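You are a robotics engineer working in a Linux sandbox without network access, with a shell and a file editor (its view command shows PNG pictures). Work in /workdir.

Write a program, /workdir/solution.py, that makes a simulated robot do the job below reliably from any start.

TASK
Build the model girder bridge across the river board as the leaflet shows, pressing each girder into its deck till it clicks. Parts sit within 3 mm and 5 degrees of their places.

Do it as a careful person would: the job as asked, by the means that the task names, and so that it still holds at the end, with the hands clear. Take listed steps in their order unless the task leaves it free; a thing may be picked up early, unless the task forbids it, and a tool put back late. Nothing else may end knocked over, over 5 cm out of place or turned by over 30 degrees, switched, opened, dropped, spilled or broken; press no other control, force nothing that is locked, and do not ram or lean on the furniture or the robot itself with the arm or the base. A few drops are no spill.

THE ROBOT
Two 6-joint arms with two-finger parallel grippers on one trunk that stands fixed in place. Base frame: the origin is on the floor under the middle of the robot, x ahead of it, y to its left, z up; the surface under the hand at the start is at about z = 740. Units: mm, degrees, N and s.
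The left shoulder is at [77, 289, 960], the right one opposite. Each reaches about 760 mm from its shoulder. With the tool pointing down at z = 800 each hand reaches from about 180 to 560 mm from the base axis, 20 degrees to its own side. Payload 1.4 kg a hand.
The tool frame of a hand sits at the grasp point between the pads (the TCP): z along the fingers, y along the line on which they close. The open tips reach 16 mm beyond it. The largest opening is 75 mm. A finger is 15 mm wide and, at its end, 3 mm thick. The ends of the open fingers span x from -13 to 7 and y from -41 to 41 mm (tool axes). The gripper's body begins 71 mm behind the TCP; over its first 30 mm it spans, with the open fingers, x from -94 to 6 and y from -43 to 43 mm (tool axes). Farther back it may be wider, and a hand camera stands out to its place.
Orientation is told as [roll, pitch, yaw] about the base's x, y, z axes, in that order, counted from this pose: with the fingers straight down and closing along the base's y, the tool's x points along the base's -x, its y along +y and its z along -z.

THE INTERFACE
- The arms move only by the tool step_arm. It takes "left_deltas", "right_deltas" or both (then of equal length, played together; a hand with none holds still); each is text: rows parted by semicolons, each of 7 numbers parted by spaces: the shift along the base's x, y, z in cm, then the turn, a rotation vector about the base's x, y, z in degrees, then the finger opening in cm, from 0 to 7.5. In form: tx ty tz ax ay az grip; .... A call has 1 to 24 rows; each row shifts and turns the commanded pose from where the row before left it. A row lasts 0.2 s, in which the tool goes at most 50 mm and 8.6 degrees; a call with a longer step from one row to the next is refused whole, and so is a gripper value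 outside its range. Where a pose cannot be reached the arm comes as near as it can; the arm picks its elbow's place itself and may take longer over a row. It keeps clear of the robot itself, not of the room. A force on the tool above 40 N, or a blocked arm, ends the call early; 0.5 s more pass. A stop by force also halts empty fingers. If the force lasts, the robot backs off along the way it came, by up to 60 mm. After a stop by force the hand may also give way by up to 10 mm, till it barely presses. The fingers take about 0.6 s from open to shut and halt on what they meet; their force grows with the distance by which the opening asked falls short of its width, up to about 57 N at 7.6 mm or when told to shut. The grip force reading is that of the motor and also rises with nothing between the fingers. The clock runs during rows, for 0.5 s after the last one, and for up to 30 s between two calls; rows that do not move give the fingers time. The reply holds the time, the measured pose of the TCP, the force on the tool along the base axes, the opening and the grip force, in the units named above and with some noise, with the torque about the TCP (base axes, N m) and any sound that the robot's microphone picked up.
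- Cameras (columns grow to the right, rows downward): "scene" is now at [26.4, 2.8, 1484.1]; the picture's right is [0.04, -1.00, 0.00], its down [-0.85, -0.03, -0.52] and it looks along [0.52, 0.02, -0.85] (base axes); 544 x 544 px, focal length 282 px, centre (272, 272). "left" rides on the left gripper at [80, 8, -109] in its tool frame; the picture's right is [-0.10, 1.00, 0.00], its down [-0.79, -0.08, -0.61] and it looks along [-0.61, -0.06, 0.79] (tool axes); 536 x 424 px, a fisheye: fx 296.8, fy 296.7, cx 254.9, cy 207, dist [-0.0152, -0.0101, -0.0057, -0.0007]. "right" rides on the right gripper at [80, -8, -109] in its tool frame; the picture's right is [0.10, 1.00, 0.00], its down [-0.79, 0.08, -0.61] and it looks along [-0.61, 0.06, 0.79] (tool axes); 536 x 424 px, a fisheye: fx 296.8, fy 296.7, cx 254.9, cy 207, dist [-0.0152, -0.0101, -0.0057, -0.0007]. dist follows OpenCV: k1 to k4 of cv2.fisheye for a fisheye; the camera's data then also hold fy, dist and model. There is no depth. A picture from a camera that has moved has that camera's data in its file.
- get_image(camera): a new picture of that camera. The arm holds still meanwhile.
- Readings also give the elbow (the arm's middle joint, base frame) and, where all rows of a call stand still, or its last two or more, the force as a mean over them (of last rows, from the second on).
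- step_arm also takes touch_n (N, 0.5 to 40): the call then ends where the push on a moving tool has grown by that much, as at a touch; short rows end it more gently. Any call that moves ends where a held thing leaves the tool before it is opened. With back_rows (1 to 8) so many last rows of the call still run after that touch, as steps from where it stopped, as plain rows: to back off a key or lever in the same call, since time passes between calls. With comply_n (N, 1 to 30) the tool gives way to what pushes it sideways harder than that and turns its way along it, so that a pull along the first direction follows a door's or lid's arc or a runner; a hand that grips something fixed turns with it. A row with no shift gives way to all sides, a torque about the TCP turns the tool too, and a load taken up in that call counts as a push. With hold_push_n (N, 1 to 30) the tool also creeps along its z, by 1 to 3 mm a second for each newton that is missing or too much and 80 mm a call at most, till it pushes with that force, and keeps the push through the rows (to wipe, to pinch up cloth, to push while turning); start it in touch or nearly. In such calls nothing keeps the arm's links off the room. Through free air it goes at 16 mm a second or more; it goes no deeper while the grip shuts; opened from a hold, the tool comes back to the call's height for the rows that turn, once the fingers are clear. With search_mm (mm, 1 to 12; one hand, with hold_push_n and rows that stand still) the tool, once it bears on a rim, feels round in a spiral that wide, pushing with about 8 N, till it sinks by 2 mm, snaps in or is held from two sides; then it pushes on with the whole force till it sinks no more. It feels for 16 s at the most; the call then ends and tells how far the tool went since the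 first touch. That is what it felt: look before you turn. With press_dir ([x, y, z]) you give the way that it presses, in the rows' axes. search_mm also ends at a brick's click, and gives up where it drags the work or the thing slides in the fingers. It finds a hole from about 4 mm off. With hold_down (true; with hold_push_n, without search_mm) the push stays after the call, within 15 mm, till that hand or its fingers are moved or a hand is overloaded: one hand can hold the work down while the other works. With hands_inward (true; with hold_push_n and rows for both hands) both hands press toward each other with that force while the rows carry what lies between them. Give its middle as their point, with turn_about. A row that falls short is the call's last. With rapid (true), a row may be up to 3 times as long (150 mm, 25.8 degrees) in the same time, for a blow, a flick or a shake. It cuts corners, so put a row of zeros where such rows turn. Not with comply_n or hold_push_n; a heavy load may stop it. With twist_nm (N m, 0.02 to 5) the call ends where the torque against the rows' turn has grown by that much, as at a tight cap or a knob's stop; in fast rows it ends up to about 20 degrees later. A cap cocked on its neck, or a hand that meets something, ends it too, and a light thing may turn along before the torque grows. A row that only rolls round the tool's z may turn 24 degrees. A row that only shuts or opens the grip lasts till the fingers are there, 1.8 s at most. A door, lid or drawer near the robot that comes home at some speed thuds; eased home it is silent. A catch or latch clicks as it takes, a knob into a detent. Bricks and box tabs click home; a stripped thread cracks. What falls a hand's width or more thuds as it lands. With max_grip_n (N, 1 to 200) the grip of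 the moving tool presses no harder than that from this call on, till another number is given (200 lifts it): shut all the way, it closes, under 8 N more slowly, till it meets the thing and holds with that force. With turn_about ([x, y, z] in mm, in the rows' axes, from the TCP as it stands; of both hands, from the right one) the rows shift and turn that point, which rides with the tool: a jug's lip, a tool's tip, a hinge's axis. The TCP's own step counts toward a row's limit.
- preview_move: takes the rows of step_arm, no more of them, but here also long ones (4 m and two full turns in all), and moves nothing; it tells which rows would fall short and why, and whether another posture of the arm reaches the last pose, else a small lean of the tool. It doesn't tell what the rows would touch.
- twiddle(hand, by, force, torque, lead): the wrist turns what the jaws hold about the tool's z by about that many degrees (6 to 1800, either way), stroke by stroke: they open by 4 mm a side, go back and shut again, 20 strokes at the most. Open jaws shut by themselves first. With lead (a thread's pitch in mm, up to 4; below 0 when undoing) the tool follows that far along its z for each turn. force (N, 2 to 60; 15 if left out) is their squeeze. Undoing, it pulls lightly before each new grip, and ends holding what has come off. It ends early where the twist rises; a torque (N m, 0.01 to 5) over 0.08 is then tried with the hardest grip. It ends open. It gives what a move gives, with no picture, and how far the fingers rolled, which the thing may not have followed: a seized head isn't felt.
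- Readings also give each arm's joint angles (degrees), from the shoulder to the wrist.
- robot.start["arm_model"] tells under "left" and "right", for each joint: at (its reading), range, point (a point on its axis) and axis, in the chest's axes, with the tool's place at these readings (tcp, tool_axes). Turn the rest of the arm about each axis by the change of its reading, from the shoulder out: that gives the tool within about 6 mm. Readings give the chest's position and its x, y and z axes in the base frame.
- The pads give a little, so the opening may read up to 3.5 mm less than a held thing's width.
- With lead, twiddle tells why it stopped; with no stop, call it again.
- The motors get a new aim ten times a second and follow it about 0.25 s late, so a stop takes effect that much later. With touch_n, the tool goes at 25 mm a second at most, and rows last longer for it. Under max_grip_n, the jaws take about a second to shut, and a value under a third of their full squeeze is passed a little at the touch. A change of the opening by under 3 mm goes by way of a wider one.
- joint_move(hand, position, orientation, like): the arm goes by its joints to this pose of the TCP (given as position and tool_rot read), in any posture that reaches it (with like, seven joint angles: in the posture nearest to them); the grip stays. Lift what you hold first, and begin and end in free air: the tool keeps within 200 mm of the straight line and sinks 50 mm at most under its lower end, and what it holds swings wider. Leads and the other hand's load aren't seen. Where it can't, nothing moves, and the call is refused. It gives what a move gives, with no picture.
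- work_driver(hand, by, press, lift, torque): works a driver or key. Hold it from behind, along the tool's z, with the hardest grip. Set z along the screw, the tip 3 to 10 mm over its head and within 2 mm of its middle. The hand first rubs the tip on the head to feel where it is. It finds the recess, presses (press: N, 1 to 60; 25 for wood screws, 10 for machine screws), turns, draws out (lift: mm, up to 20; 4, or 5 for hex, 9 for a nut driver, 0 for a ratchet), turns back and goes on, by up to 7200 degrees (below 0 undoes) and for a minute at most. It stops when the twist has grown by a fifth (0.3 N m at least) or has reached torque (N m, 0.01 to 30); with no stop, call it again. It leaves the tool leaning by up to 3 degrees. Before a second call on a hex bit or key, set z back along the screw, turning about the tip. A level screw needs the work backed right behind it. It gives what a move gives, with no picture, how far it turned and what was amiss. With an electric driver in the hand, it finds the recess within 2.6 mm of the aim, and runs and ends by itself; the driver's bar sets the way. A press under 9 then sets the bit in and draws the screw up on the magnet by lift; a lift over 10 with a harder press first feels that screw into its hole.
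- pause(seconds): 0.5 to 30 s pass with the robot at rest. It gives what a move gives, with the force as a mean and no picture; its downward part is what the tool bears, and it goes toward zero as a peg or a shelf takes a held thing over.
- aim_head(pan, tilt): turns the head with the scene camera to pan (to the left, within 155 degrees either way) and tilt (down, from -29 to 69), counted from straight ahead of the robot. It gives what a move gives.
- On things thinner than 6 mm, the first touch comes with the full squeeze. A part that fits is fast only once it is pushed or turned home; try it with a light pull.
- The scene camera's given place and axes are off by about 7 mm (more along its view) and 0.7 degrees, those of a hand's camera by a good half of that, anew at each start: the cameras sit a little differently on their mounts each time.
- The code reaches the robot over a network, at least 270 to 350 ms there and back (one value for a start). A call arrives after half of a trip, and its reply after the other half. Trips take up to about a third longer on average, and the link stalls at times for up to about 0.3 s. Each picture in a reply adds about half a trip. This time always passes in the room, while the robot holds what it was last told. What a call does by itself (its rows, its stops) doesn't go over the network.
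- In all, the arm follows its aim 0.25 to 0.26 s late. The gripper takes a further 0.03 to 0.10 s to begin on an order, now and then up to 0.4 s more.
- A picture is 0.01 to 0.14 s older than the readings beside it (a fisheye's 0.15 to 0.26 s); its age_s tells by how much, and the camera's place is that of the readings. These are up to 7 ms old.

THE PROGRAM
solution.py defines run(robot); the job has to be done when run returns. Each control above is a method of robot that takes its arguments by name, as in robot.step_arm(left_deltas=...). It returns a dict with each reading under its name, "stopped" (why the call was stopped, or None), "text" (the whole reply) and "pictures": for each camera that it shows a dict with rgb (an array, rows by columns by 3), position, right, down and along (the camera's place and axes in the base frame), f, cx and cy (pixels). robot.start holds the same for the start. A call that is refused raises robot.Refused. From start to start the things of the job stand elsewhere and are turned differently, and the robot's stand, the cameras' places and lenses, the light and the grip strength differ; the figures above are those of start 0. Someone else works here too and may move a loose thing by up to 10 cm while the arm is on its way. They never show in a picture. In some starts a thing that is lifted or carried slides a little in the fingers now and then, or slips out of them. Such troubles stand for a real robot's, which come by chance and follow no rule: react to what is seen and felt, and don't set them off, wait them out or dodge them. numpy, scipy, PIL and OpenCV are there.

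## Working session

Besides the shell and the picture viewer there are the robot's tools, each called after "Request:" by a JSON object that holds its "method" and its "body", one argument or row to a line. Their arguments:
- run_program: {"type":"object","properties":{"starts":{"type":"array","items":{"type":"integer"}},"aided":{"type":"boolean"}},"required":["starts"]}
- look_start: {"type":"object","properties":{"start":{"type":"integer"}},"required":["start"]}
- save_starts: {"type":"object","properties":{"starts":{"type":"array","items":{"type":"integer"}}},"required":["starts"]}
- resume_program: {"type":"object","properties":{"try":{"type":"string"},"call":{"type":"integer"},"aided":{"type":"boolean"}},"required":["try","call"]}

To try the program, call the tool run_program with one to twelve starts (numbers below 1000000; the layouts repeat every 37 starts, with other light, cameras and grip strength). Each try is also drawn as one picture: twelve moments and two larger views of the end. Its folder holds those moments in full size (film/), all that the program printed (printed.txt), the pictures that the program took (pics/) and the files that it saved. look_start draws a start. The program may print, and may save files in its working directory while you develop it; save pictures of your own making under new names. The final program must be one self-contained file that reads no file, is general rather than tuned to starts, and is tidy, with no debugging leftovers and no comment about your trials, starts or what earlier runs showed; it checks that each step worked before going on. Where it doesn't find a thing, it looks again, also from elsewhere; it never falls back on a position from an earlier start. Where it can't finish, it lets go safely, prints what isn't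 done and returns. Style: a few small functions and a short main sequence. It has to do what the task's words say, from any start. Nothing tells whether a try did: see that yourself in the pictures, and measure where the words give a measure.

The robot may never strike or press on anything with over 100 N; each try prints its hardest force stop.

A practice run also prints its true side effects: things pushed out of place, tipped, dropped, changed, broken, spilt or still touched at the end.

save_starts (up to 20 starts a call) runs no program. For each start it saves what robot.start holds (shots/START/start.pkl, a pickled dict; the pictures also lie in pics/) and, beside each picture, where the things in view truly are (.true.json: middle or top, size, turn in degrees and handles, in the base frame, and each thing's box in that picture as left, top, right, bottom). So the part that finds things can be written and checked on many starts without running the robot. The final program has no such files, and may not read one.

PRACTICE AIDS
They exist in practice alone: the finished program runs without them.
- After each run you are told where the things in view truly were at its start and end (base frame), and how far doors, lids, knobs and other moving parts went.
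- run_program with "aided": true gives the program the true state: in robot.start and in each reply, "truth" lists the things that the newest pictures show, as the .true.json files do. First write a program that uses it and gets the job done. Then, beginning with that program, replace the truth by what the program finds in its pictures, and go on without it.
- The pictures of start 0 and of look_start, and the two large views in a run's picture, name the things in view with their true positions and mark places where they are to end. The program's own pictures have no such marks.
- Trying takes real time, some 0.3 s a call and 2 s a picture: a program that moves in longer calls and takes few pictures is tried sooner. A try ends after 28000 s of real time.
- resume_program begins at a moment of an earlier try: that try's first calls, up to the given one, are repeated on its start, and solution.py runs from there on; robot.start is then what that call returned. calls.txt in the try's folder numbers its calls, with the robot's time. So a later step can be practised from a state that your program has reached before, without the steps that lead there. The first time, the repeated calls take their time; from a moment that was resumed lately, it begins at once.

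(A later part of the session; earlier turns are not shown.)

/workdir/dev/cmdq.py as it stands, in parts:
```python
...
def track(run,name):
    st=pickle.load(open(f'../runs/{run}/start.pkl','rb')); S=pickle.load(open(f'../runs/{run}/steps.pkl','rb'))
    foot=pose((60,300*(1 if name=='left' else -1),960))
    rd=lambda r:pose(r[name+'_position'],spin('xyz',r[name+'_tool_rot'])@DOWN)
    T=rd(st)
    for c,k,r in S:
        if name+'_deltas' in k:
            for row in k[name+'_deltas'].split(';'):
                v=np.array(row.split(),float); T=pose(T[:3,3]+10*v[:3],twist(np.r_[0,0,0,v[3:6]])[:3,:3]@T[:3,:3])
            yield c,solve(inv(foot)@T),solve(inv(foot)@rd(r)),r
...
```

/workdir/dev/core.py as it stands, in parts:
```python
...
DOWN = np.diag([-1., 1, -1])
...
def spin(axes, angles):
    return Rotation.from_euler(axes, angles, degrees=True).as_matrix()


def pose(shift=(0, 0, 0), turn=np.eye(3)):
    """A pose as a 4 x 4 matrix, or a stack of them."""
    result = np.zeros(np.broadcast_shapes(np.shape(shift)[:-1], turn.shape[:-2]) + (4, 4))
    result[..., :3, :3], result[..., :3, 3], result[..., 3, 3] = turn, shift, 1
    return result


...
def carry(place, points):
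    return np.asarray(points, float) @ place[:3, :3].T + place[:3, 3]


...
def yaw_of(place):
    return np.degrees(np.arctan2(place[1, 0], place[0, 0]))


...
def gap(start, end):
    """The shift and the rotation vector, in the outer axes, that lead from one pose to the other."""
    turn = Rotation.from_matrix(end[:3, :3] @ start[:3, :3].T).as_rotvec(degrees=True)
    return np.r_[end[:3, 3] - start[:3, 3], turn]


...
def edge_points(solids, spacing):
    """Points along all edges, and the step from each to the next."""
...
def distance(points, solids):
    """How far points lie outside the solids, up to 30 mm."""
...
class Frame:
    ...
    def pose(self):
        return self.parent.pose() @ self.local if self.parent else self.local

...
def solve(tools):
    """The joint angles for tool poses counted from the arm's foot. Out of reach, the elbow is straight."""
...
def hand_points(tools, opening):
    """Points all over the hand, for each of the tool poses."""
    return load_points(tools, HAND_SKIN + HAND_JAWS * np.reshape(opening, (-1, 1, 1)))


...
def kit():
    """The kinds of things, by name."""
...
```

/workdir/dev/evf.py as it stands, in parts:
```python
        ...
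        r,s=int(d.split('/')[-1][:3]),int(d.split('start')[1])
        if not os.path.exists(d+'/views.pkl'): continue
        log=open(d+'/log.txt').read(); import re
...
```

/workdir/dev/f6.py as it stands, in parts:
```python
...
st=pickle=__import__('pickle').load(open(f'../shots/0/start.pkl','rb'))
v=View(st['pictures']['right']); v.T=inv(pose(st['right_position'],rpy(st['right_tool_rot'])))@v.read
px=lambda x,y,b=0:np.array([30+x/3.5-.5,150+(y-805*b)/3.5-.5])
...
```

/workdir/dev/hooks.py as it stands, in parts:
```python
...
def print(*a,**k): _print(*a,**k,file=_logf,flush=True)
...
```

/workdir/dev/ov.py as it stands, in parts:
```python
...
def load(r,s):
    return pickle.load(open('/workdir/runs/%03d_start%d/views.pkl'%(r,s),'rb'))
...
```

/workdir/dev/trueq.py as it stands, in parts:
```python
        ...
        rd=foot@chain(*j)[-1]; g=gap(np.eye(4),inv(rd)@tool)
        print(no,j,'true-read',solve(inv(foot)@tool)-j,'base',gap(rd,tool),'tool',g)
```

```bash
cd /workdir && cat dev/hooks.py dev/dry.py; cat src/87_mishaps.py src/90_job.py
```

```text
# ================= dev hooks
import pickle as _pk, time as _time, os as _os
np.set_printoptions(precision=2,suppress=True,linewidth=200,formatter={'float':lambda v:('%.1f'%v).replace('-0.0','0').replace('.0','')})
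class D: steps=[]; truth={}; calls=0; n=0; views=[]; t=0; view=None; cheat=False; site=None; t0=_time.process_time(); log=[]; draw=True
NAMES={'river board':'river board','rack':'girder board','tray':'deck board','abutment':'stone abutment','footing':'pointed pier footing','pier':'stone pier','deck':'bridge deck','girder':'lattice girder','bracing':'top bracing'}
_logf=open('log.txt','w'); _print=print
def print(*a,**k): _print(*a,**k,file=_logf,flush=True)
class Spy:
    def __init__(s,robot): s.r=robot; s.start=robot.start; s.Refused=robot.Refused
    def __getattr__(s,name):
        def call(**k):
            r=getattr(s.r,name)(**k); D.calls+=1; D.t=r.get('t',D.t)
            if r.get('truth'): D.truth=r['truth']
            if r.get('stopped'): print('   STOP',D.calls,r['stopped'])
            extra=[l for l in r['text'].split('\n') if not l.startswith(('t:','left_','right_','chest','head','taken','left joints','right joints','stops so far','every row','stopped in'))]
            if name=='step_arm': D.steps.append((D.calls,k,{a:b for a,b in r.items() if a not in('pictures','text','truth')}))
            if extra: print('   TEXT',D.calls,extra)
            return r
        return call
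def true_poses(name):
    out=[]
    for t in D.truth:
        if t['name']==NAMES[name]:
            out.append(flat(*t['centre'][:2],t['foot_top_z'][0],t['yaw']+90))
    return out
def overlay(view):
    site=D.site; im=cv2.resize(np.clip(view.lens['rgb']*min(2.,200/np.percentile(view.lens['rgb'],95)),0,255).astype('u1'),None,fx=2,fy=2,interpolation=cv2.INTER_CUBIC)
    for pts,col in getattr(view,'marks',[]):
        for u,v in pts:
            cv2.circle(im,(int((u*2+.5)*8),int((v*2+.5)*8)),7,col,-1,cv2.LINE_AA,3)
    cv2.putText(im,'%d %s'%(view.no,getattr(view,'said','')),(5,im.shape[0]-8),0,.6,(255,255,0),2)
    cv2.imwrite('o%03d.jpg'%view.no,im[...,::-1],[1,85])
_vinit=View.__init__
def _init(s,picture,camera,covers=()):
    _vinit(s,picture,camera,covers); s.no=D.calls; s.marks=[]; s.said=''
    if not D.calls: s.no=900+D.n; D.n+=1
    s.rec=dict(no=s.no,picture=picture,place=s.place,local=camera.local,tint=camera.tint,truth=D.truth,fits=[],arm=getattr(camera.parent,'name',None),joints=getattr(camera.parent,'joints',None),width=getattr(camera.parent,'width',None))
    D.views.append(s.rec)
View.__init__=_init
_match=World.match
def _m(s,view,bodies,least=.4):
    q=_match(s,view,bodies,least); D.log.append('%.2f/%d'%(s.support.mean(),q)); return q
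World.match=_m
def terr(part):
    P=part.pose(); best=None
    for t in D.truth:
        if t['name']==NAMES[part.name]:
            c=carry(P,np.mean([np.min([s.low for s in part.solids],0),np.max([s.high for s in part.solids],0)],0)); d=c-t['centre']
            if best is None or norm(d)<norm(best[:3]): best=np.r_[d,(yaw_of(P)-t['yaw'])%180-90].round(1)
    return best
_choose=choose
def choose(site,view,b,options,least):
    D.log=[]; before=inv(view.camera.pose())@b.pose(); C=view.camera.pose()
    ok=_choose(site,view,b,options,least); view.place=view.camera.pose(); after=inv(view.place)@b.pose()
    print('  #%d %s %s %s d%s err%s'%(view.no,b.name,'ok' if ok else 'NO',' '.join(D.log),gap(C@before,C@after).round(1),terr(b) if ok else ''))
    bodies=b.group(); view.rec['place']=view.place; view.rec['fits'].append((b.name,ok,[(x.name,x.pose()) for x in bodies])); view.rec['bodies']=[(x.name,x.pose()) for x in dict.fromkeys(site.bodies()+[b]*ok)]
    if D.draw:
        for x in bodies if ok or b.known else []: view.marks.append((view.project(view.outline(x,list(dict.fromkeys(site.bodies()+bodies)))[0]),(0,255,0) if ok else (255,0,255)))
        view.said+=' %s%s'%(b.name[:5],'' if ok else '?'); overlay(view)
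    return ok
_move=Arm.move
def _mv(s,tool,*a,**k):
    c=D.calls; r=_move(s,tool,*a,**k); print('  move',s.name,D.calls,'calls',D.calls-c,'miss',gap(s.pose(),tool).round(1),'F',s.force,'q3 %.0f'%s.joints[2]); return r
Arm.move=_mv
_swing=Arm.swing
def _sw(s,tool,*a,**k):
    r=_swing(s,tool,*a,**k); print('  swing',s.name,D.calls,'at',tool[:3,3],'miss',gap(s.pose(),tool),'q',s.joints.round(0)); return r
Arm.swing=_sw
_sinit=Site.__init__
def _si(s,robot): _sinit(s,robot); D.site=s
Site.__init__=_si
_run=run
def run(robot):
    robot=Spy(robot); _pk.dump(robot.start,open('start.pkl','wb'))
    try: (globals().get('trial') or _run)(robot)
    except Exception as e:
        import traceback; print(traceback.format_exc()); _print('ENDED',repr(e)[:150])
    finally:
        for v in D.views: v['picture']=dict(v['picture'],rgb=cv2.imencode('.jpg',v['picture']['rgb'],[1,96])[1])
        _pk.dump(D.views,open('views.pkl','wb')); _pk.dump(D.steps,open('steps.pkl','wb')); _print('calls',D.calls,'t',D.t,'cpu %.0f'%(_time.process_time()-D.t0))
        if D.site:
            for a in D.site.arms: print(a.name,gap(a.foot,a.parent.pose()),a.local,gap(a.bracket,a.camera.local))

_install=install
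def install(site,name,base,seat):
    print('== install',name,seat[:3,3],'call',D.calls,'t',D.t,'cpu %.0f'%(_time.process_time()-D.t0)); return _install(site,name,base,seat)

class Abort(Exception): pass
_recover=recover; D.troubles=0
def recover(site):
    D.troubles+=1
    print('   TRUTH',[(t['centre'],t['yaw'],t['tilt']) for t in D.truth if t['name']==NAMES[site.part.name]])
    if D.troubles>12 or D.calls>1500: raise Abort('too many troubles')
    _recover(site)
    print('   TRUTH',[(t['centre'],t['yaw'],t['tilt']) for t in D.truth if t['name']==NAMES[site.part.name]])
_search=search; D.lost=0
def search(site,parts):
    _search(site,parts)
    if not all(p.known for p in parts):
        D.lost+=1; print('   LOST',[p.name for p in parts if not p.known])
        if D.lost>1: raise Abort('not found')

_cheapest=cheapest
def cheapest(site,part,costs):
    arm,g=_cheapest(site,part,costs); G=part.kind.grasps[g]
    print('  take',part.name,arm.name,g,costs.min().round(1),carry(G,PAD),*(part.pose()@G)[:3,:3].T[[0,2]]); return arm,g
_miss=Landing.miss
def _ms(s,eyes):
    m=_miss(s,eyes); print('   miss',D.calls,m,s.arm.force); return m
Landing.miss=_ms
_settle=Landing.settle
def _st(s,n):
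    r=_settle(s,n); print('   settle',n,r,s.aim); return r
Landing.settle=_st
_drag=drag
def drag(site,arm,board,goal):
    c=D.calls; _drag(site,arm,board,goal); print('   dragged',board.name,'goal %.0f'%goal,board.pose()[:3,3],'yaw %.1f'%yaw_of(board.pose()),'calls',D.calls-c,arm.rest-arm.joints,arm.force,arm.pose()[:3,3])
_withdraw=withdraw
def withdraw(site):
    import sys
    if sys.exc_info()[0] is None: _withdraw(site)
    _print('troubles',D.troubles,'seated',sum(p.seated for ps in site.parts.values() for p in ps))
"""Kinematic dry run of the whole program on a layout: perfect arm, perfect sight."""
from tp import *
import core,os
class Bot:
    class Refused(Exception): pass
    def __init__(s,n):
        s.start=pickle.load(open(f'/workdir/shots/{n}/start.pkl','rb')); s.calls=0; s.nrows=0
        s.P={a:pose(s.start[a+'_position'],spin('xyz',s.start[a+'_tool_rot'])@DOWN) for a in('left','right')}; s.w={'left':75,'right':75}
    def reply(s):
        r={'text':'','stopped':None}
        for a,P in s.P.items():
            r[a+'_position']=P[:3,3]; r[a+'_tool_rot']=Rotation.from_matrix(P[:3,:3]@DOWN).as_euler('xyz',degrees=True); r[a+'_grip_width']=s.w[a]; r[a+'_ft_force']=[0,0,0]
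        return r
    def preview_move(s,**k): return {'text':''}
    def aim_head(s,**k): pass
    def step_arm(s,**k):
        a='left' if 'left_deltas' in k else 'right'; s.calls+=1
        rows=np.array([r.split() for r in k[a+'_deltas'].split(';')],float); assert len(rows)<=24
        for r in rows:
            assert norm(r[:3])<=5 and norm(r[3:6])<=8.6,r
            s.P[a]=pose(s.P[a][:3,3]+10*r[:3],Rotation.from_rotvec(r[3:6],degrees=True).as_matrix()@s.P[a][:3,:3]); s.nrows+=1
        s.w[a]=10*r[6] or s.shut[a]
        return s.reply()
    shut={}
def say(*a): OUT.append(' '.join(str(x) for x in a))
def dry(n,dx=0):
    global OUT; OUT=[]; t0=time.process_time()
    bot=Bot(n); site=Site(bot); th=truth(n); true={}
    for name,parts in site.parts.items():
        for p,t in zip(parts,[t for t in th if t['name']==NAMES[name]]):
            true[p]=flat(*t['centre'][:2],max(t['foot_top_z'][0],740),(t['yaw']+180)%180-90)
            if name=='abutment': true[p]=flat(*t['centre'][:2],max(t['foot_top_z'][0],740),t['yaw']-90)
            if t['tilt']>60: true[p]=flat(*t['centre'][:2],760,t['yaw']-90)@pose(turn=spin('x',90-180*(int(os.environ.get('SEED',0))%2)))@pose((0,0,-33))
    rng=np.random.default_rng(n+1000*int(os.environ.get('SEED',0)))
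    if os.environ.get('SEED'):
        for arm in site.arms: arm.local=arm.local+np.r_[rng.normal(size=6)*(1.5,1.5,1.5,2,2,2),np.zeros(12)]; arm.parent.correct(rng.normal(size=6)*(4,4,4,.8,.8,.8))
    db=[t for t in th if t['name']=='deck board']; edge=[db[0]['centre'][0]+80 if db else true[site.parts['bracing'][0]][0,3]+123]
    river=site.river; river.local=true[river]; river.known=True; river.home=river.pose(); site.leaflet.local=pose(river.pose()[:3,3])
    tray=site.tray; tray.home=flat(edge[0]-80,db[0]['centre'][1] if db else river.home[1,3],740)
    def spot_tray(site):
        for arm in site.arms: park(arm)
        tray.attach(None,0,flat(edge[0]-80,tray.home[1,3],740)); return True
    def relocate(site,part):
        part.attach(None,2,true.pop(('drop',part),None)); gaze_at(site,part); return True
    core.spot_tray=spot_tray; core.relocate=relocate
    core.look=lambda arm:None; core.see=lambda *a:True
    def find(site,view,part,middle,radius):
        if part.known: return True
        if part in true: part.attach(None,0,true[part]); return True
    core.find=find
    def search(site,parts):
        for p in parts:
            if not p.known:
                if p not in true: say('unseen',p.name); true[p]=flat(river.home[0,3]-100,river.home[1,3]+560,740)
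                p.known=find(site,None,p,0,0); gaze_at(site,p)
    core.search=search
    def cheapest(site,part,costs):
        arm,g=_cheapest(site,part,costs); bot.shut[arm.name]=part.kind.widths[g]; say(part.name[:3],arm.name[0].upper()+'%.0f'%costs.min())
        if arm.other.held:
            r=hand_room(np.array([backed(part.pose()@part.kind.grasps[g],w) for w in (0,25,50)]),part.kind.openings[g],[arm.other.hand,*arm.other.links]).min()
            say('(h%.0f)'%r if r<14 else '(h)')
        return arm,g
    core.cheapest=cheapest
    def drag(site,arm,board,goal):
        d=goal-board.pose()[0,3]; tool=pose((d,0,0))@arm.pose(); m=arm.margin(tool); arm.slide(tool); board.local=pose((d,0,0))@board.local; say('drag%+.0f'%d+('(margin %.0f!)'%m if m<2 else ''))
        if board is river and goal-75<edge[0]:
            for p in site.parts['deck']+site.parts['bracing']:
                if p in true: true[p]=pose((goal-75-edge[0],0,0))@true[p]
            edge[0]=goal-75
        if board is river:
            for p in site.parts['deck']:
                if p in true: true[p]=pose((min(0,goal-75-carry(true[p],p.points)[:,0].max()),0,0))@true[p]
    core.drag=drag
    def settle(s,attempt):
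        s.hover(s.depth+1.5); s.arm.move(s.tool(0)); s.part.clicked=s.part.name=='girder'
        m=gap(s.arm.pose(),s.tool(0))
        if norm(m)>1: say('SEATMISS',m)
        return True
    Landing.settle=settle
    def swing(s,*tools):
        P0=s.held and s.held.pose()
        _swing(s,*tools)
        if s.held and s.held.name in os.environ.get('KINDS',s.held.name) and rng.random()<float(os.environ.get('DROP',0)) and not site.mishaps:
            p=s.held; u=min(rng.uniform(.1,1.3),1); P1=p.pose(); xy=(1-u)*P0[:2,3]+u*P1[:2,3]+rng.normal(size=2)*15; k=p.kind
            side=k.sides[0 if rng.random()<.4 and p.name!='girder' else rng.integers(len(k.sides))]
            yaw=yaw_of(P1 if u>.5 else P0)+rng.normal()*15+90*(p.name in MASONRY)*rng.integers(2)
            pts=np.vstack([face_points(k.solids,400)[0],p.points[::3]]); ground=relief([b for b in site.obstacles(p) if b.known])
            for _ in range(30):
                P=fallen((flat(*xy,0,yaw)@side@pose(-pts.mean(0)))[None],pts,ground)[0]; tilt=np.degrees(np.arccos(np.abs(P[2,:3]).max()))
                if tilt<22 and clearance(carry(P,pts),site.obstacles(p))>-2: break
                xy=xy+rng.normal(size=2)*12
            say('\n   DROP',p.name,carry(P,pts.mean(0)).round(),'up',P[2,:3].round(1),'yaw%.0f'%yaw)
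            true['drop',p]=P; bot.w[s.name]=s.width=0; raise Trouble('slip')
        m=gap(s.pose(),tools[0])
        if norm(m)>2: say('MISS',m)
    Arm.swing=swing
    def passes(s,way):
        l=s.lack(way)
        if l>10:
            tools=s.parent.pose()@np.array([chain(*j+s.local[:6])[-1] for j in way]); load=carry(s.held.local,s.held.points[::3]) if s.held else np.zeros((1,3))
            R=np.array([[hand_room(tools,max(s.width,s.opening),[b]),clearance(load_points(tools,load),[b])] for b in s.obstacles()]); k=np.unravel_index(R.argmin(),R.shape)
            say('[LACK%.0f'%l,s.name[0],sys._getframe(3).f_code.co_name,s.obstacles()[k[0]].name,'HL'[k[1]],'room%.0f'%R.min(),'@%d/%d]'%(k[2],len(way)))
        return True
    Arm.passes=passes
    if os.environ.get('WHY'):
        def brief(k,c):
            out=[]
            for p in np.unique(carry_pads(k).round(0),axis=0):
                for flip in (0,1):
                    m=(norm(carry_pads(k)-p,axis=1)<1)&(c<np.inf)&(FL(k)==flip)
                    if m.any(): out.append('%s%s:'%(p.astype(int),'+-'[flip])+','.join('%.0f(%.0f)'%(LEAN(k)[g],c[g]) for g in np.flatnonzero(m)))
            return ''.join('\n          '+o for o in out)
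        def carry_pads(k): return (k.grasps@np.r_[PAD,1])[:,:3]
        def FL(k): return (k.grasps[:,:3,1]@(1,.7,.3)<0).astype(int)
        def LEAN(k): return np.degrees(np.arctan2(k.grasps[:,2,0],-k.grasps[:,2,2]))
        def install(site,name,base,seat):
            def ch(site,part,costs):
                if costs.min()>float(os.environ['WHY']): raise Trouble('x')
                return cheapest(site,part,costs)
            core.cheapest=ch
            try: _install(site,name,base,seat)
            except Trouble:
                ps=[p for p in site.parts[name] if p.known and not p.seated]; k=ps[0].kind
                seats=np.array([base.pose()@seat@flat(0,0,0,t) for t in k.turns]); c=hold_costs(site,ps[0],seats)+np.where(k.firm,0,np.inf)
                say('\n  >>',name,'seat',seats[0][:3,3],yaw_of(seats[0]).round())
                for a in (0,1):
                    say('\n     seat arm',a,brief(k,c[a,0]))
                    for p in ps: say('\n     pick arm',a,p.pose()[:3,3],yaw_of(p.pose()).round(),brief(k,hold_costs(site,p,p.pose()[None])[a,0]))
                print(n,*OUT); os._exit(0)
        core.install=install
    core.print=lambda t:say('!!',t[14:])
    try:
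        for arm in site.arms: park(arm)
        build(site); inspect(site)
    except Trouble as e: say('\n   FAILED',e)
    print(n,'x%.0f'%river.home[0,3],*OUT,'| rows',bot.nrows,'cpu %.0f'%(time.process_time()-t0),flush=True)
_install=core.install; _cheapest=core.cheapest; _swing=Arm.swing
for n in sys.argv[1:]: dry(int(n))
# ---------------------------------------------------------------- mishaps

def relocate(site, part):
    part.attach(None, 2)
    part.known = find(site, gaze_at(site, part), part, middle_of(part), 120) or part is site.river
    if part.known and part.name not in BOARDS:
        confirm(site, part)
    return part.known


def give_up_rack(site):
    """Without the rack, its girders have to be looked for one by one."""
    for girder in site.rack.group()[1:]:
        girder.attach(None, 2)
        girder.known = False


def lay_aside(site, arm):
    """Puts the held part down on a free spot nearby."""
    points = carry(arm.held.pose(), arm.held.points[::3])
    shifts = grid(range(-200, 1, 40), range(-160, 161, 40), [TABLE + 14 - points[:, 2].min()])
    tools, others = pose(shifts) @ arm.pose(), site.obstacles()
    room = np.minimum(hand_room(tools, arm.width, others), clearance(points + shifts[:, None], others))
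    tool = tools[(effort(arm, tools) - room + norm(shifts, axis=1) / 100).argmin()]
    arm.swing(raised(tool, 30))
    arm.slide(raised(tool, -8))
    let_go(arm)


def recover(site):
    """Brings the hands clear after a mishap and looks for the part in work.

    If a hand still holds it, it is only lifted; after several mishaps in a row it is put down, to be taken anew.
    """
    part = site.part
    part.doubt_grasp()
    for arm in site.arms:
        if arm.engaged and (part.clicked or not arm.holds()):
            let_go(arm)
    for arm in site.arms:
        if arm.held:
            arm.relax()
            with suppress(Trouble):
                arm.slide(raised(arm.pose(), 25))
            if site.mishaps % 5:
                return
            lay_aside(site, arm)
    if site.rack in (part, part.parent) and not relocate(site, site.rack):
        give_up_rack(site)
    elif not (part.seated or part.parent is site.rack and see(site, gaze_at(site, part), part)):
        relocate(site, part)


def persist(site, action, *jobs):
    """Does an action for each job. After a mishap it recovers and tries again, with empty hands another job first."""
    waiting = list(jobs)
    while waiting:
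        try:
            if site.mishaps:
                recover(site)
                if not any(arm.held for arm in site.arms):
                    waiting.append(waiting.pop(0))
            action(site, *waiting[0])
            waiting, site.mishaps = waiting[1:], 0
        except Trouble as trouble:
            site.mishaps += 1
            if site.mishaps > 14:
                raise
            print(f'Trying again: {trouble}.')


def withdraw(site):
    """Empties both hands and takes them away from the work."""
    for arm in site.arms:
        with suppress(Trouble):
            if arm.holds() and not arm.held.clicked:
                lay_aside(site, arm)
        with suppress(Trouble):
            if arm.engaged:
                let_go(arm)
            park(arm)
# ---------------------------------------------------------------- the job

def get_bearings(site):
    """Measures where each camera sits on its hand, finds the boards and learns each arm's errors from the river."""
    river = site.river
    for arm in site.arms:
        site.match(View(site.robot.start['pictures'][arm.name], arm.camera), [arm.hand], .2)
        arm.camera.tint = None
    river.known = any(find(site, view, river, (550, 0), 200) for view in overviews(site))
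    if not river.known:
        raise Trouble('the river board was not found')
    site.leaflet.local = pose(river.pose()[:3, 3])
    for arm in site.arms:
        for y, way, lean, turn in (40, 330, 10, 0), (150, 220, 10, -50), (150, 220, 10, 50), (90, 200, 40, 0):
            see(site, look(gaze(arm, carry(river.pose(), (0, y * arm.side, 20)), way, lean, turn)), river)
    river.home = river.pose()
    if spot_tray(site):
        site.tray.home = site.tray.pose()


def survey(site, names, x, y):
    """Finds the loose parts of some kinds, starting where the kit keeps them beside the river board."""
    parts = [part for name in names for part in site.parts[name] if not part.known]
    for part in parts:
        part.local = site.river.home @ pose((x, y, 0))
    search(site, parts)


def find_rack(site):
    for x, girder in zip((-75, -25, 25, 75), site.parts['girder']):
        girder.attach(site.rack, (.5, 2, .3, .2, 1.5, .3), flat(x, 0, 7))
        girder.known = True
    survey(site, ['rack'], -100, -370)
    if site.rack.known:
        site.rack.home = site.rack.pose()
    else:
        give_up_rack(site)


def inspect(site):
    """Looks over the whole bridge with both hands."""
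    unseen = [part for parts in site.parts.values() for part in parts if part.seated]
    for arm in site.arms:
        for y, lean in (50, 45), (140, 20):
            view = look(gaze(arm, carry(site.river.pose(), (0, y * arm.side, 90)), 260, lean))
            see(site, view, site.river)
            unseen = [part for part in unseen if not see(site, view, part)]
    if unseen:
        raise Trouble(f'the {unseen[0].name} is not seen in its place')


def build(site):
    """The steps of the leaflet: abutments and footing, pier, decks, far girders, near girders, bracings."""
    def girders(x):
        return [('girder', deck, flat(x * np.sign(deck.local[0, 0]), 0, 2)) for deck in decks]

    river, rack = site.river, site.rack
    persist(site, draw_near, (river, 535, river_limit(site)))
    persist(site, find_rack, ())
    persist(site, survey, (['deck', 'bracing'], -200, 0), (MASONRY, -130, 370))
    persist(site, install, ('abutment', river, flat(0, -182.6, 20, 180)), ('abutment', river, flat(0, 182.6, 20)),
            ('footing', river, flat(0, 0, 20)))
    persist(site, install, ('pier', river, flat(0, 0, 40)))
    persist(site, install, *[('deck', river, flat(0, 92.5 * sign, 76)) for sign in SIGNS])
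    decks = sorted(site.parts['deck'], key=lambda deck: -deck.pose()[:2, 3] @ (1, .05))
    persist(site, install, *girders(23.5))
    persist(site, draw_near, (rack, 475, 483))
    persist(site, install, *girders(-23.5))
    persist(site, install, *[('bracing', deck, flat(0, 0, 75)) for deck in decks])
    persist(site, put_back, [rack], [river])
    persist(site, put_back, [site.tray])


def run(robot):
    site = Site(robot)
    try:
        get_bearings(site)
        build(site)
        inspect(site)
        print('The bridge is built.')
    except (Trouble, robot.Refused) as trouble:
        missing = [name for name, parts in site.parts.items() for part in parts if not (part.seated or name in BOARDS)]
        print(f'Stopped, as {trouble}. Not yet built in: {", ".join(missing) or "nothing"}.')
    finally:
        withdraw(site)
```

```bash
cd /workdir && cat dev/tp.py | head -30; cat > dev/sw1.py <<'EOF'
from tp import *
import core
run='/workdir/runs/044_start1028'
views=pickle.load(open(run+'/views.pkl','rb')); steps={n:(k,r) for n,k,r in pickle.load(open(run+'/steps.pkl','rb'))}
v=[v for v in views if v['no']==596][0]
K=kit()
bodies=[(n,P) for n,P in v['bodies'] if n in K]
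for n,P in bodies: print(n,P[:3,3].round(1),yaw_of(P).round(1))
def P_of(r): return pose(r['right_position'],spin('xyz',r['right_tool_rot'])@DOWN)
# read pose vs believed pose at the grasp
held=[P for n,P in bodies if n=='girder' and P[1,3]<-300][0]
T0=P_of(steps[598][1]); print('cam',v['place'][:3,3], 'read',T0[:3,3])
true0=v['place']@inv(v['local']); read0=P_of(steps[595][1]); print('true-read',gap(read0,true0))
local=inv(T0)@held
T=P_of(steps[599][1]); path=[T]
for n in (601,602):
    rows=np.array([x.split() for x in steps[n][0]['right_deltas'].split(';')],float)
    for r in rows:
        T=pose(T[:3,3]+10*r[:3],Rotation.from_rotvec(r[3:6],degrees=True).as_matrix()@T[:3,:3]); path.append(T)
gp=edge_points(K['girder'].solids,2)[0]
for i,T in enumerate(path):
    G=T@local; pts=carry(G,gp); hp=hand_points(T[None],4)[0]
    out=[]
    for n,P in bodies:
        if P[1,3]<-300 or n in('tray','bracing'): continue
        d=distance(carry(inv(P),pts),K[n].solids).min(); h=distance(carry(inv(P),hp),K[n].solids).min()
        if d<25: out.append('L:%s%.0f:%.1f'%(n,P[1,3],d))
        if h<25: out.append('H:%s%.0f:%.1f'%(n,P[1,3],h))
    print(i,T[:3,3].round(),'girder',G[:3,3].round(),'yaw %.0f'%yaw_of(G),'tilt',G[2,:2].round(2),'low %.0f'%pts[:,2].min(),*out)
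EOF
cd dev && python sw1.py; cat /workdir/src/20_shapes.py | sed -n 1,200p
```

```text
from core import *
import pickle,json,time,sys
np.set_printoptions(precision=1,suppress=True,linewidth=200)
NAMES={'river board':'river board','rack':'girder board','tray':'deck board','abutment':'stone abutment','footing':'pointed pier footing','pier':'stone pier','deck':'bridge deck','girder':'lattice girder','bracing':'top bracing'}
def truth(s):
    th={}
    for c in ['scene','left','right']:
        for t in json.load(open(f'/workdir/shots/{s}/pics/000_{c}.true.json'))['things']: th[(t['name'],tuple(t['centre']))]=t
    return list(th.values())
class Fake:
    def __init__(s,n): s.start=pickle.load(open(f'/workdir/shots/{n}/start.pkl','rb'))
import core
KIT=kit(); core.kit=lambda:KIT
def site_of(n):
    site=Site(Fake(n)); th=truth(n)
    for name,parts in site.parts.items():
        for p,t in zip(parts,[t for t in th if t['name']==NAMES[name]]):
            p.local=flat(*t['centre'][:2],max(t['foot_top_z'][0],740),(t['yaw']+180)%180-90); p.known=True
    site.leaflet.local=pose(site.river.pose()[:3,3]); return site,th
SEATS=[('abutment',flat(0,182.6,20)),('abutment',flat(0,-182.6,20,180)),('footing',flat(0,0,20)),('pier',flat(0,0,40)),('deck',flat(0,92.4,76)),('deck',flat(0,-92.4,76)),
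 ('girder',flat(23.6,92.4,78)),('girder',flat(23.6,-92.4,78)),('girder',flat(-23.6,92.4,78)),('girder',flat(-23.6,-92.4,78)),('bracing',flat(0,92.4,151)),('bracing',flat(0,-92.4,151))]
if __name__=='__main__':
  for n in range(37):
    site,th=site_of(n); R=site.river.local.copy(); db=[t for t in th if t['name']=='deck board']
    gapv=(R[0,3]-75-230*abs(np.sin(np.radians(yaw_of(R))))*.9-(db[0]['centre'][0]+80)) if db else -1
    line='%2d river %s yaw %3.0f gap %3.0f |'%(n,R[:2,3].round(),yaw_of(R),gapv)
    for x in (R[0,3],590,570,550):
        if x>R[0,3]: continue
        site.river.local=R.copy(); site.river.local[0,3]=x; out=[]
        for p in sum(site.parts.values(),[]): p.known=p is site.river
river board [559.8  -2.5 740.1] 0.7
rack [ 494.5 -395.9  740.6] 5.2
abutment [ 562.3 -185.2  759.6] -179.8
abutment [557.2 180.  761.1] 1.5
footing [559.8  -2.8 760.4] 0.8
pier [560.   -2.2 780.3] 0.5
deck [558.2  89.2 816.7] 1.0
deck [561.4 -94.7 816. ] 0.6
girder [581.8  89.8 819.2] -179.1
girder [584.9 -94.9 818.6] -179.4
girder [534.8  88.8 818.7] -179.0
girder [ 569.1 -388.8  748.2] 5.3
bracing [338.7 -94.9 752.9] 0.5
bracing [339.   54.4 750.9] 0.1
cam [ 549.6 -249.5  844.9] read [ 572.7 -387.8  822.9]
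true-read [-4.2  5.1 -1.7 -1.1  3.6  1.9]
0 [ 573. -388.  849.] girder [ 570. -389.  774.] yaw 5 tilt [ 0. -0.] low 774
1 [ 573. -388.  857.] girder [ 570. -389.  782.] yaw 6 tilt [0. 0.] low 782
2 [ 573. -386.  864.] girder [ 569. -387.  790.] yaw 6 tilt [-0.  0.] low 789
3 [ 573. -384.  872.] girder [ 568. -384.  797.] yaw 7 tilt [-0.  0.] low 796
4 [ 572. -380.  879.] girder [ 566. -380.  804.] yaw 9 tilt [-0.  0.] low 802
5 [ 571. -376.  886.] girder [ 564. -374.  811.] yaw 11 tilt [-0.   0.1] low 809
6 [ 570. -370.  893.] girder [ 561. -368.  818.] yaw 13 tilt [-0.1  0.1] low 814
7 [ 569. -364.  899.] girder [ 558. -361.  825.] yaw 16 tilt [-0.1  0.1] low 820
8 [ 568. -357.  906.] girder [ 554. -353.  832.] yaw 20 tilt [-0.1  0.1] low 825
9 [ 566. -350.  912.] girder [ 550. -345.  839.] yaw 23 tilt [-0.1  0.1] low 830
10 [ 564. -341.  919.] girder [ 546. -336.  846.] yaw 28 tilt [-0.1  0.2] low 835
11 [ 562. -333.  925.] girder [ 542. -327.  853.] yaw 33 tilt [-0.1  0.2] low 839
12 [ 559. -324.  930.] girder [ 536. -318.  860.] yaw 38 tilt [-0.2  0.3] low 843
13 [ 555. -314.  935.] girder [ 529. -308.  865.] yaw 44 tilt [-0.2  0.3] low 847
14 [ 550. -305.  940.] girder [ 522. -300.  871.] yaw 50 tilt [-0.1  0.3] low 849
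15 [ 546. -295.  944.] girder [ 515. -291.  876.] yaw 56 tilt [-0.1  0.4] low 852
16 [ 542. -286.  948.] girder [ 509. -283.  881.] yaw 62 tilt [-0.1  0.4] low 854
17 [ 538. -276.  952.] girder [ 504. -275.  885.] yaw 69 tilt [-0.1  0.4] low 856
18 [ 535. -267.  956.] girder [ 500. -268.  889.] yaw 76 tilt [-0.1  0.5] low 858
19 [ 532. -258.  959.] girder [ 497. -260.  893.] yaw 83 tilt [-0.1  0.5] low 860
20 [ 530. -248.  962.] girder [ 496. -253.  896.] yaw 90 tilt [-0.   0.5] low 863
21 [ 528. -239.  964.] girder [ 495. -246.  898.] yaw 97 tilt [0.  0.5] low 866
22 [ 527. -230.  967.] girder [ 495. -238.  899.] yaw 104 tilt [0.  0.5] low 868
23 [ 526. -221.  968.] girder [ 496. -231.  901.] yaw 111 tilt [0.1 0.4] low 871
24 [ 525. -211.  970.] girder [ 497. -223.  901.] yaw 117 tilt [0.1 0.4] low 874 L:girder-95:23.7
25 [ 525. -202.  971.] girder [ 500. -215.  901.] yaw 124 tilt [0.1 0.4] low 877 L:girder-95:14.8
26 [ 525. -193.  972.] girder [ 503. -206.  901.] yaw 131 tilt [0.1 0.3] low 880 L:girder-95:15.6
27 [ 526. -184.  972.] girder [ 507. -196.  901.] yaw 137 tilt [0.1 0.3] low 882 L:girder-95:16.9
28 [ 528. -175.  972.] girder [ 512. -186.  900.] yaw 143 tilt [0.1 0.3] low 884 L:girder-95:18.2
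29 [ 529. -165.  972.] girder [ 517. -176.  899.] yaw 149 tilt [0.1 0.2] low 885 L:girder-95:19.5
30 [ 531. -157.  971.] girder [ 522. -166.  898.] yaw 154 tilt [0.1 0.2] low 887 L:girder-95:20.6
31 [ 533. -148.  970.] girder [ 527. -156.  896.] yaw 159 tilt [0.1 0.1] low 888 L:girder-95:21.6
32 [ 535. -140.  969.] girder [ 532. -146.  895.] yaw 163 tilt [0.1 0.1] low 888 L:girder-95:22.5
33 [ 537. -132.  968.] girder [ 537. -137.  893.] yaw 167 tilt [0.  0.1] low 889 L:girder-95:23.0
34 [ 540. -125.  965.] girder [ 542. -128.  891.] yaw 170 tilt [0. 0.] low 888 L:girder-95:23.3
35 [ 542. -119.  962.] girder [ 546. -120.  888.] yaw 173 tilt [-0.  0.] low 887 L:girder-95:23.4
36 [ 542. -114.  958.] girder [ 547. -113.  883.] yaw 175 tilt [-0. -0.] low 883
37 [ 542. -109.  953.] girder [ 549. -107.  878.] yaw 177 tilt [-0.1 -0. ] low 877
38 [ 541. -106.  947.] girder [ 550. -103.  873.] yaw 179 tilt [-0.1 -0. ] low 871
39 [ 541. -104.  941.] girder [ 550. -100.  867.] yaw 180 tilt [-0.1 -0.1] low 864
40 [ 541. -102.  934.] girder [551. -98. 860.] yaw -179 tilt [-0.1 -0.1] low 857
41 [ 541. -102.  927.] girder [551. -97. 853.] yaw -179 tilt [-0.1 -0.1] low 849 L:deck-95:18.3
42 [ 541. -102.  927.] girder [551. -97. 853.] yaw -179 tilt [-0.1 -0.1] low 849 L:deck-95:18.3
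# ---------------------------------------------------------------- shapes

# Per material, measured against the table top: log red/green, log blue/green, log brightness and log texture,
# first their means and then their spreads.
MATERIALS = {
    'other': (0, 0, -.3, -3.5, .4, .4, .9, 1.2),
    'table': (0, 0, -.05, -5.5, .02, .03, .3, .6),
    'wood': (.15, -.23, -.03, -5.3, .045, .08, .3, .8),
    'grass': (-.17, -.56, -.48, -4, .04, .08, .3, .5),
    'water': (-.26, .07, -.55, -5.1, .06, .06, .35, .6),
    'sand': (.09, -.13, -.08, -4.5, .04, .07, .3, .5),
    'timber': (.21, -.31, -.5, -3.7, .08, .12, .4, .7),
    'stone': (.13, -.21, -.32, -3.5, .035, .06, .35, .55),
    'grey': (.02, .02, -.21, -4.6, .025, .035, .25, .9),
    'track': (.09, -.06, -.75, -2.1, .06, .08, .4, .5),
    'brass': (.12, -.12, -.35, -2.1, .05, .08, .4, .4),
    'hole': (.1, -.05, -1, -2.3, .25, .15, .6, .7),
    'red': (.92, -.21, -.7, -3.3, .18, .11, .4, .9),
    'black': (.03, .03, -1.1, -3.8, .12, .12, .45, .8),
}
PAINT = {name: number for number, name in enumerate(MATERIALS)}
COLOURS = np.array(list(MATERIALS.values()), np.float32)
SHADE = np.float32([.045, -.07, -1])

# Cross sections of a finger in the tool frame: z, x of its back, y of its inner and of its outer face.
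FINGER = np.array([(16, -5.1, 0, 1.1), (10, -12.1, 0, 2.6), (-12, -29.2, .4, 6.5), (-25, -40.4, 1.1, 11.9),
                   (-44, -60, 1.9, 19.7), (-54, -94, 2.3, 22.4), (-70, -94, 2.6, 23)])


class Solid:
    """A convex piece of a body."""

    def __init__(self, corners, side, top=None):
        self.corners = corners = np.array(corners, float)
        hull = ConvexHull(corners)
        self.planes = hull.equations[np.unique(hull.equations.round(4) + 0., axis=0, return_index=True)[1]]
        touch = np.abs(corners @ self.planes[:, :3].T + self.planes[:, 3]) < 1e-3
        self.edges = [corners[[i, j]] for i, j in itertools.combinations(hull.vertices, 2)
                      if (touch[i] & touch[j]).sum() > 1]
        self.paint = np.where(self.planes[:, 2] > .99, PAINT[top or side], PAINT[side])
        self.triangles = corners[hull.simplices]
        self.low, self.high = corners.min(0), corners.max(0)
        self.middle, self.radius = (self.low + self.high) / 2, norm(self.high - self.low) / 2


def prism(outline, low, high, *paints):
    return Solid([(x, y, z) for x, y in outline for z in (low, high)], *paints)


def block(x, y, width, length, low, high, *paints):
    return prism([(x + i * width / 2, y + j * length / 2) for i in SIGNS for j in SIGNS], low, high, *paints)


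def bar(start, end, width):
    side = unit(np.subtract(end, start)) @ [[0, 1], [-1, 0]] * width / 2
    return [start + side, start - side, end + side, end - side]


def ring(x, y, radius):
    return [(x + radius * np.cos(a), y + radius * np.sin(a)) for a in np.radians(np.arange(0, 360, 45))]


def peg(x, y, z, height=9):
    levels = (3, 0), (3, height - 3), (1.6, height)
    return Solid([(*point, z + rise) for radius, rise in levels for point in ring(x, y, radius)], 'timber')


def masonry(length, width, height):
    return [block(0, 0, length - 1.4, width - 2, 0, height - 3, 'stone'),
            block(0, 0, length, width, height - 3, height, 'grey')]


def river_shape():
    def strip(xs, sign, inner, outer, paint):
        shore = [(x, sign * y - 5.2 * np.sin(x / 20.2) * (y < 230)) for x in xs for y in (inner, outer)]
        return prism(shore, 19.99, 20.01, paint)

    cuts = np.linspace(-75, 75, 11)
    bands = (140.2, 152.5, 'sand'), (152.5, 230, 'grass')
    return ([block(0, 0, 150, 460, 1.4, 20, 'timber', 'water')]
            + [strip(xs, sign, *band) for xs in zip(cuts, cuts[1:]) for sign in SIGNS for band in bands]
            + [peg(22 * i, 182.6 * j, 20, 10) for i in SIGNS for j in (-1, 0, 1)])


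def abutment_shape():
    return masonry(76, 40, 56) + [block(0, 11.5, 74.2, 15, 56, 66, 'stone'), peg(0, -6.5, 56)]


def footing_shape():
    points = [prism([(37.3 * i, 20), (37.3 * i, -20), (58 * i, 0)], 0, 17, 'stone') for i in SIGNS]
    return masonry(76, 42, 20) + points + [peg(22 * i, 0, 20) for i in SIGNS]


def pier_shape():
    return masonry(68, 34, 36) + [peg(0, 8.7 * i, 36) for i in SIGNS]


def deck_shape():
    return ([block(0, 0, 58, 183, 0, 10, 'grey'), block(0, 0, 30.2, 178, 10, 12, 'track')]
            + [block(x, y, 5.8, 14.8, z - .01, z + .01, 'hole') for x, y, z in grid((-23.5, 23.5), (-55, 55), (0, 10))]
            + [prism(ring(0, 83.7 * j, 3.5), -.01, .01, 'hole') for j in SIGNS]
            + [block(8.7 * i, 0, 1.4, 182, 12, 15, 'brass') for i in SIGNS])


def girder_shape():
    def strut(foot, head):
        return Solid([(x, y, z) for y, z in bar((foot, 10.8), (head, 67.4), 4.4) for x in (-2, 2)], 'red')

    struts = (78.3, 52.5), (26, 51.7), (26.3, .3)
    return ([block(0, 0, 5, 170, 8, 14, 'red'), block(0, 0, 5, 107.4, 62, 73, 'red')]
            + [block(0, 55 * i, 5, 14, 0, 8, 'red') for i in SIGNS]
            + [block(0, 42 * i, 2.7, 2.7, 73, 80, 'red') for i in SIGNS]
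            + [strut(foot * i, head * i) for foot, head in struts for i in SIGNS])


def bracing_shape():
    return ([block(23.65 * i, 0, 10.7, 100, 0, 8, 'red') for i in SIGNS]
            + [prism(ring(23.6 * i, 42 * j, 2.3), 7.99, 8.01, 'hole') for i in SIGNS for j in SIGNS]
            + [block(0, y, 36.6, 5.8, 1, 7, 'red') for y in (-47.1, 0, 47.1)]
            + [prism(bar((-18.3 * i, 1.8 * j), (18.3 * i, 45.5 * j), 3), 4, 5.5, 'red') for i in SIGNS for j in SIGNS])


def rack_shape():
    rails = [block(x + 5.6 * i, 0, 5, 80, 6, 20.5, 'wood') for x in (-75, -25, 25, 75) for i in SIGNS]
    return [block(0, 0, 199, 189, 0, 6, 'wood')] + rails


def tray_shape():
    cleats = (43, 78, 7), (43, 138, 7), (-43, 46, 5), (-43, 104, 5)
    return ([block(0, 0, 160, 420, 0, 6, 'wood')]
            + [block(x, y * i, 64, width, 6, 13, 'wood') for x, y, width in cleats for i in SIGNS])


@lru_cache
def hand_shape(opening):
    """A hand in the tool frame: twelve pieces of fingers, then the body and the camera."""
    def corners(sign, z, back, inner, outer):
        return [(x, sign * (opening / 2 + y), z) for x in (back, 6.5) for y in (inner, outer)]

    return ([Solid(corners(sign, *a) + corners(sign, *b), 'black')
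             for a, b in zip(FINGER, FINGER[1:]) for sign in SIGNS]
            + [block(x, 0, 31, 90, -86, -68, 'black') for x in (-80, -49, -18)]
            + [block(-55, 0, 82, 62, -125, -86, 'black'), block(-44, 0, 80, 94, -200, -125, 'black'),
               block(28, 0, 84, 24, -125, -105, 'black'), block(86, 0, 36, 44, -135, -98, 'black')])


def link_shapes():
    """The forearm and the wrist, roughly, in the frames of their joints."""
    cube = grid(SIGNS, SIGNS, SIGNS) * 40
    return [Solid(np.vstack([cube, cube + (245, 0, 60)]), 'other')], [block(35, 0, 140, 70, -40, 80, 'black')]


def edge_points(solids, spacing):
    """Points along all edges, and the step from each to the next."""
    points, steps = [], []
    for start, end in (edge for solid in solids for edge in solid.edges):
        count = int(norm(end - start) / spacing + .3)
        points += [start + (end - start) * (i + .5) / count for i in range(count)]
        steps += [(end - start) / max(count, 1)] * count
    return np.array(points), np.array(steps)


def face_points(solids, count=400):
    """Random points on the outer faces: place, normal times area, and material."""
    corners = np.concatenate([solid.triangles for solid in solids])
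    areas = np.cross(corners[:, 1] - corners[:, 0], corners[:, 2] - corners[:, 0]) / 2
    owners = np.repeat(solids, [len(solid.triangles) for solid in solids])
    chosen = RANDOM.choice(len(corners), count, p=norm(areas, axis=1) / norm(areas, axis=1).sum())
    points = (RANDOM.dirichlet((1, 1, 1), count)[:, None] @ corners[chosen])[:, 0]
    faces = [(solid.planes @ np.r_[point, 1]).argmax() for solid, point in zip(owners[chosen], points)]
    normals = np.array([solid.planes[face, :3] for solid, face in zip(owners[chosen], faces)])
    paint = np.array([solid.paint[face] for solid, face in zip(owners[chosen], faces)])
    outside = np.c_[points + .005 * normals, np.ones(count)].T
    free = np.min([(solid.planes @ outside).max(0) for solid in solids], 0) > 0
    return points[free], normals[free] * norm(areas, axis=1).sum() / count, paint[free]


def distance(points, solids):
    """How far points lie outside the solids, up to 30 mm."""
    result = np.full(points.shape[:-1], 30.)
    low, high = np.min([solid.low for solid in solids], 0), np.max([solid.high for solid in solids], 0)
    near = ((points > low - 30) & (points < high + 30)).all(-1)
    if near.any():
        points = np.c_[points[near], np.ones(near.sum())].T
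        thick = [solid for solid in solids if solid.high[2] - solid.low[2] > .1]
        result[near] = np.min([(solid.planes @ points).max(0) for solid in thick], 0)
    return np.minimum(result, 30)


def hand_skin():
    """Points all over the shut hand, and how each moves as it opens."""
    sections = np.vstack([FINGER, (FINGER[2:5] + FINGER[1:4]) / 2])
    finger = np.array([(x, y, z) for z, back, inner, outer in sections
                       for x in np.linspace(back, 6.5, 2 - int(back / 13)) for y in (inner, max(outer, 3))])
    rest = hand_shape(0)[12:]
    rest = np.unique(np.vstack([edge_points(rest, 22)[0]] + [solid.corners for solid in rest]), axis=0)
    jaws = np.repeat([.5, -.5, 0], [len(finger), len(finger), len(rest)])
    return np.vstack([finger, finger * (1, -1, 1), rest]), np.outer(jaws, (0, 1, 0))
```

```bash
cd /workdir/dev && cat >> sw1.py <<'EOF'
foot=pose((60,-300,960))
print()
for i,T in enumerate(path):
    if i%2==0: print(i,solve(inv(foot)@T).round(0),Rotation.from_matrix(T[:3,:3]@DOWN).as_euler('xyz',degrees=True).round(1))
for n in (599,601,602):
    r=steps[n][1]; print(n,solve(inv(foot)@P_of(r)).round(1),r['right_joint angles'],r['right_elbow'],r['t'],r['right_ft_force'],r['right_ft_torque'])
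print(gap(path[24],P_of(steps[601][1])))
print([k for k in steps[601][1]])
EOF
python sw1.py | tail -30; grep -n "" /workdir/runs/044_start1028/calls.txt | sed -n 598,606p
```

```text
41 [ 541. -102.  927.] girder [551. -97. 853.] yaw -179 tilt [-0.1 -0.1] low 849 L:deck-95:18.3
42 [ 541. -102.  927.] girder [551. -97. 853.] yaw -179 tilt [-0.1 -0.1] low 849 L:deck-95:18.3

0 [ -2.  56. -35.  61. -38.  83.] [  5.  -38.8 -89.8]
2 [ -2.  55. -38.  64. -38.  82.] [  4.4 -38.4 -88.5]
4 [ -2.  55. -41.  68. -36.  79.] [  2.6 -37.2 -84.9]
6 [ -1.  55. -45.  71. -34.  75.] [  0.  -35.2 -79. ]
8 [ -1.  56. -49.  75. -31.  69.] [ -2.7 -32.2 -71.4]
10 [  0.  57. -55.  79. -27.  62.] [ -5.  -28.3 -62.4]
12 [  1.  58. -61.  84. -23.  53.] [ -6.4 -23.8 -52.4]
14 [  2.  57. -61.  85. -18.  43.] [ -6.4 -19.3 -41.4]
16 [  3.  56. -61.  85. -12.  32.] [ -5.  -15.2 -29.6]
18 [  4.  55. -61.  86.  -7.  21.] [ -2.3 -12.2 -17. ]
20 [  6.  54. -61.  86.  -1.   9.] [  1.3 -11.1  -3.9]
22 [  7.  53. -61.  86.   5.  -2.] [  4.9 -11.9   9.2]
24 [  8.  53. -61.  86.  11. -14.] [  8.1 -14.4  22.1]
26 [  9.  53. -61.  86.  17. -25.] [ 10.3 -18.2  34.3]
28 [ 10.  53. -61.  85.  22. -35.] [ 11.  -23.1  45.7]
30 [ 11.  54. -61.  84.  27. -44.] [ 10.3 -28.1  56.3]
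32 [ 12.  54. -61.  84.  31. -53.] [  8.4 -32.7  66. ]
34 [ 13.  55. -61.  82.  35. -59.] [  5.7 -36.5  74.6]
36 [ 13.  54. -56.  79.  37. -65.] [  2.8 -39.3  81.6]
38 [ 14.  52. -50.  74.  39. -68.] [  0.5 -41.1  86.7]
40 [ 14.  51. -44.  70.  40. -70.] [ -0.9 -42.   89.3]
42 [ 14.  50. -42.  68.  40. -70.] [ -1.1 -42.1  89.6]
599 [ -2.2  55.6 -35.   61.1 -38.3  83. ] [-2.2, 55.6, 0.0, 55.1, 61.1, 128.3, 83.0] [299.8, -309.7, 1111.0] 1155.5 [-3.2, 0.7, -1.4] [-0.03, -0.03, 0.02]
601 [  8.1  54.5 -64.2  81.7  11.3 -13.9] [8.1, 54.6, 0.0, 25.6, 81.7, 78.7, -13.9] [292.1, -267.8, 1113.8] 1161.8 [2.8, 0.7, -2.1] [0.1, -0.73, -0.05]
602 [ 14.3  51.  -43.3  69.1  39.3 -69.9] [14.3, 51.0, 0.0, 46.8, 69.0, 50.7, -69.9] [277.9, -244.9, 1124.4] 1166.2 [8.4, 1.4, -0.2] [-0.06, 0.02, -0.05]
[26.5  3.5  3.4  0.8 -6.   0. ]
['stopped', 't', 'left_position', 'left_tool_rot', 'left_ft_force', 'left_ft_torque', 'left_grip_width', 'left_grasp_force', 'left_joint angles', 'left_elbow', 'right_position', 'right_tool_rot', 'right_ft_force', 'right_ft_torque', 'right_grip_width', 'right_grasp_force', 'right_joint angles', 'right_elbow', "right joints allow a turn about the tool's z of", 'chest position', 'chest axes', 'head pan, tilt']
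598:598 1153.9 s step_arm
599:599 1155.5 s step_arm
600:600 1156.0 s preview_move
601:601 1161.8 s step_arm
602:602 1166.2 s step_arm
603:603 1166.7 s preview_move
604:604 1172.5 s step_arm
605:605 1174.1 s step_arm
606:606 1174.4 s get_image
```

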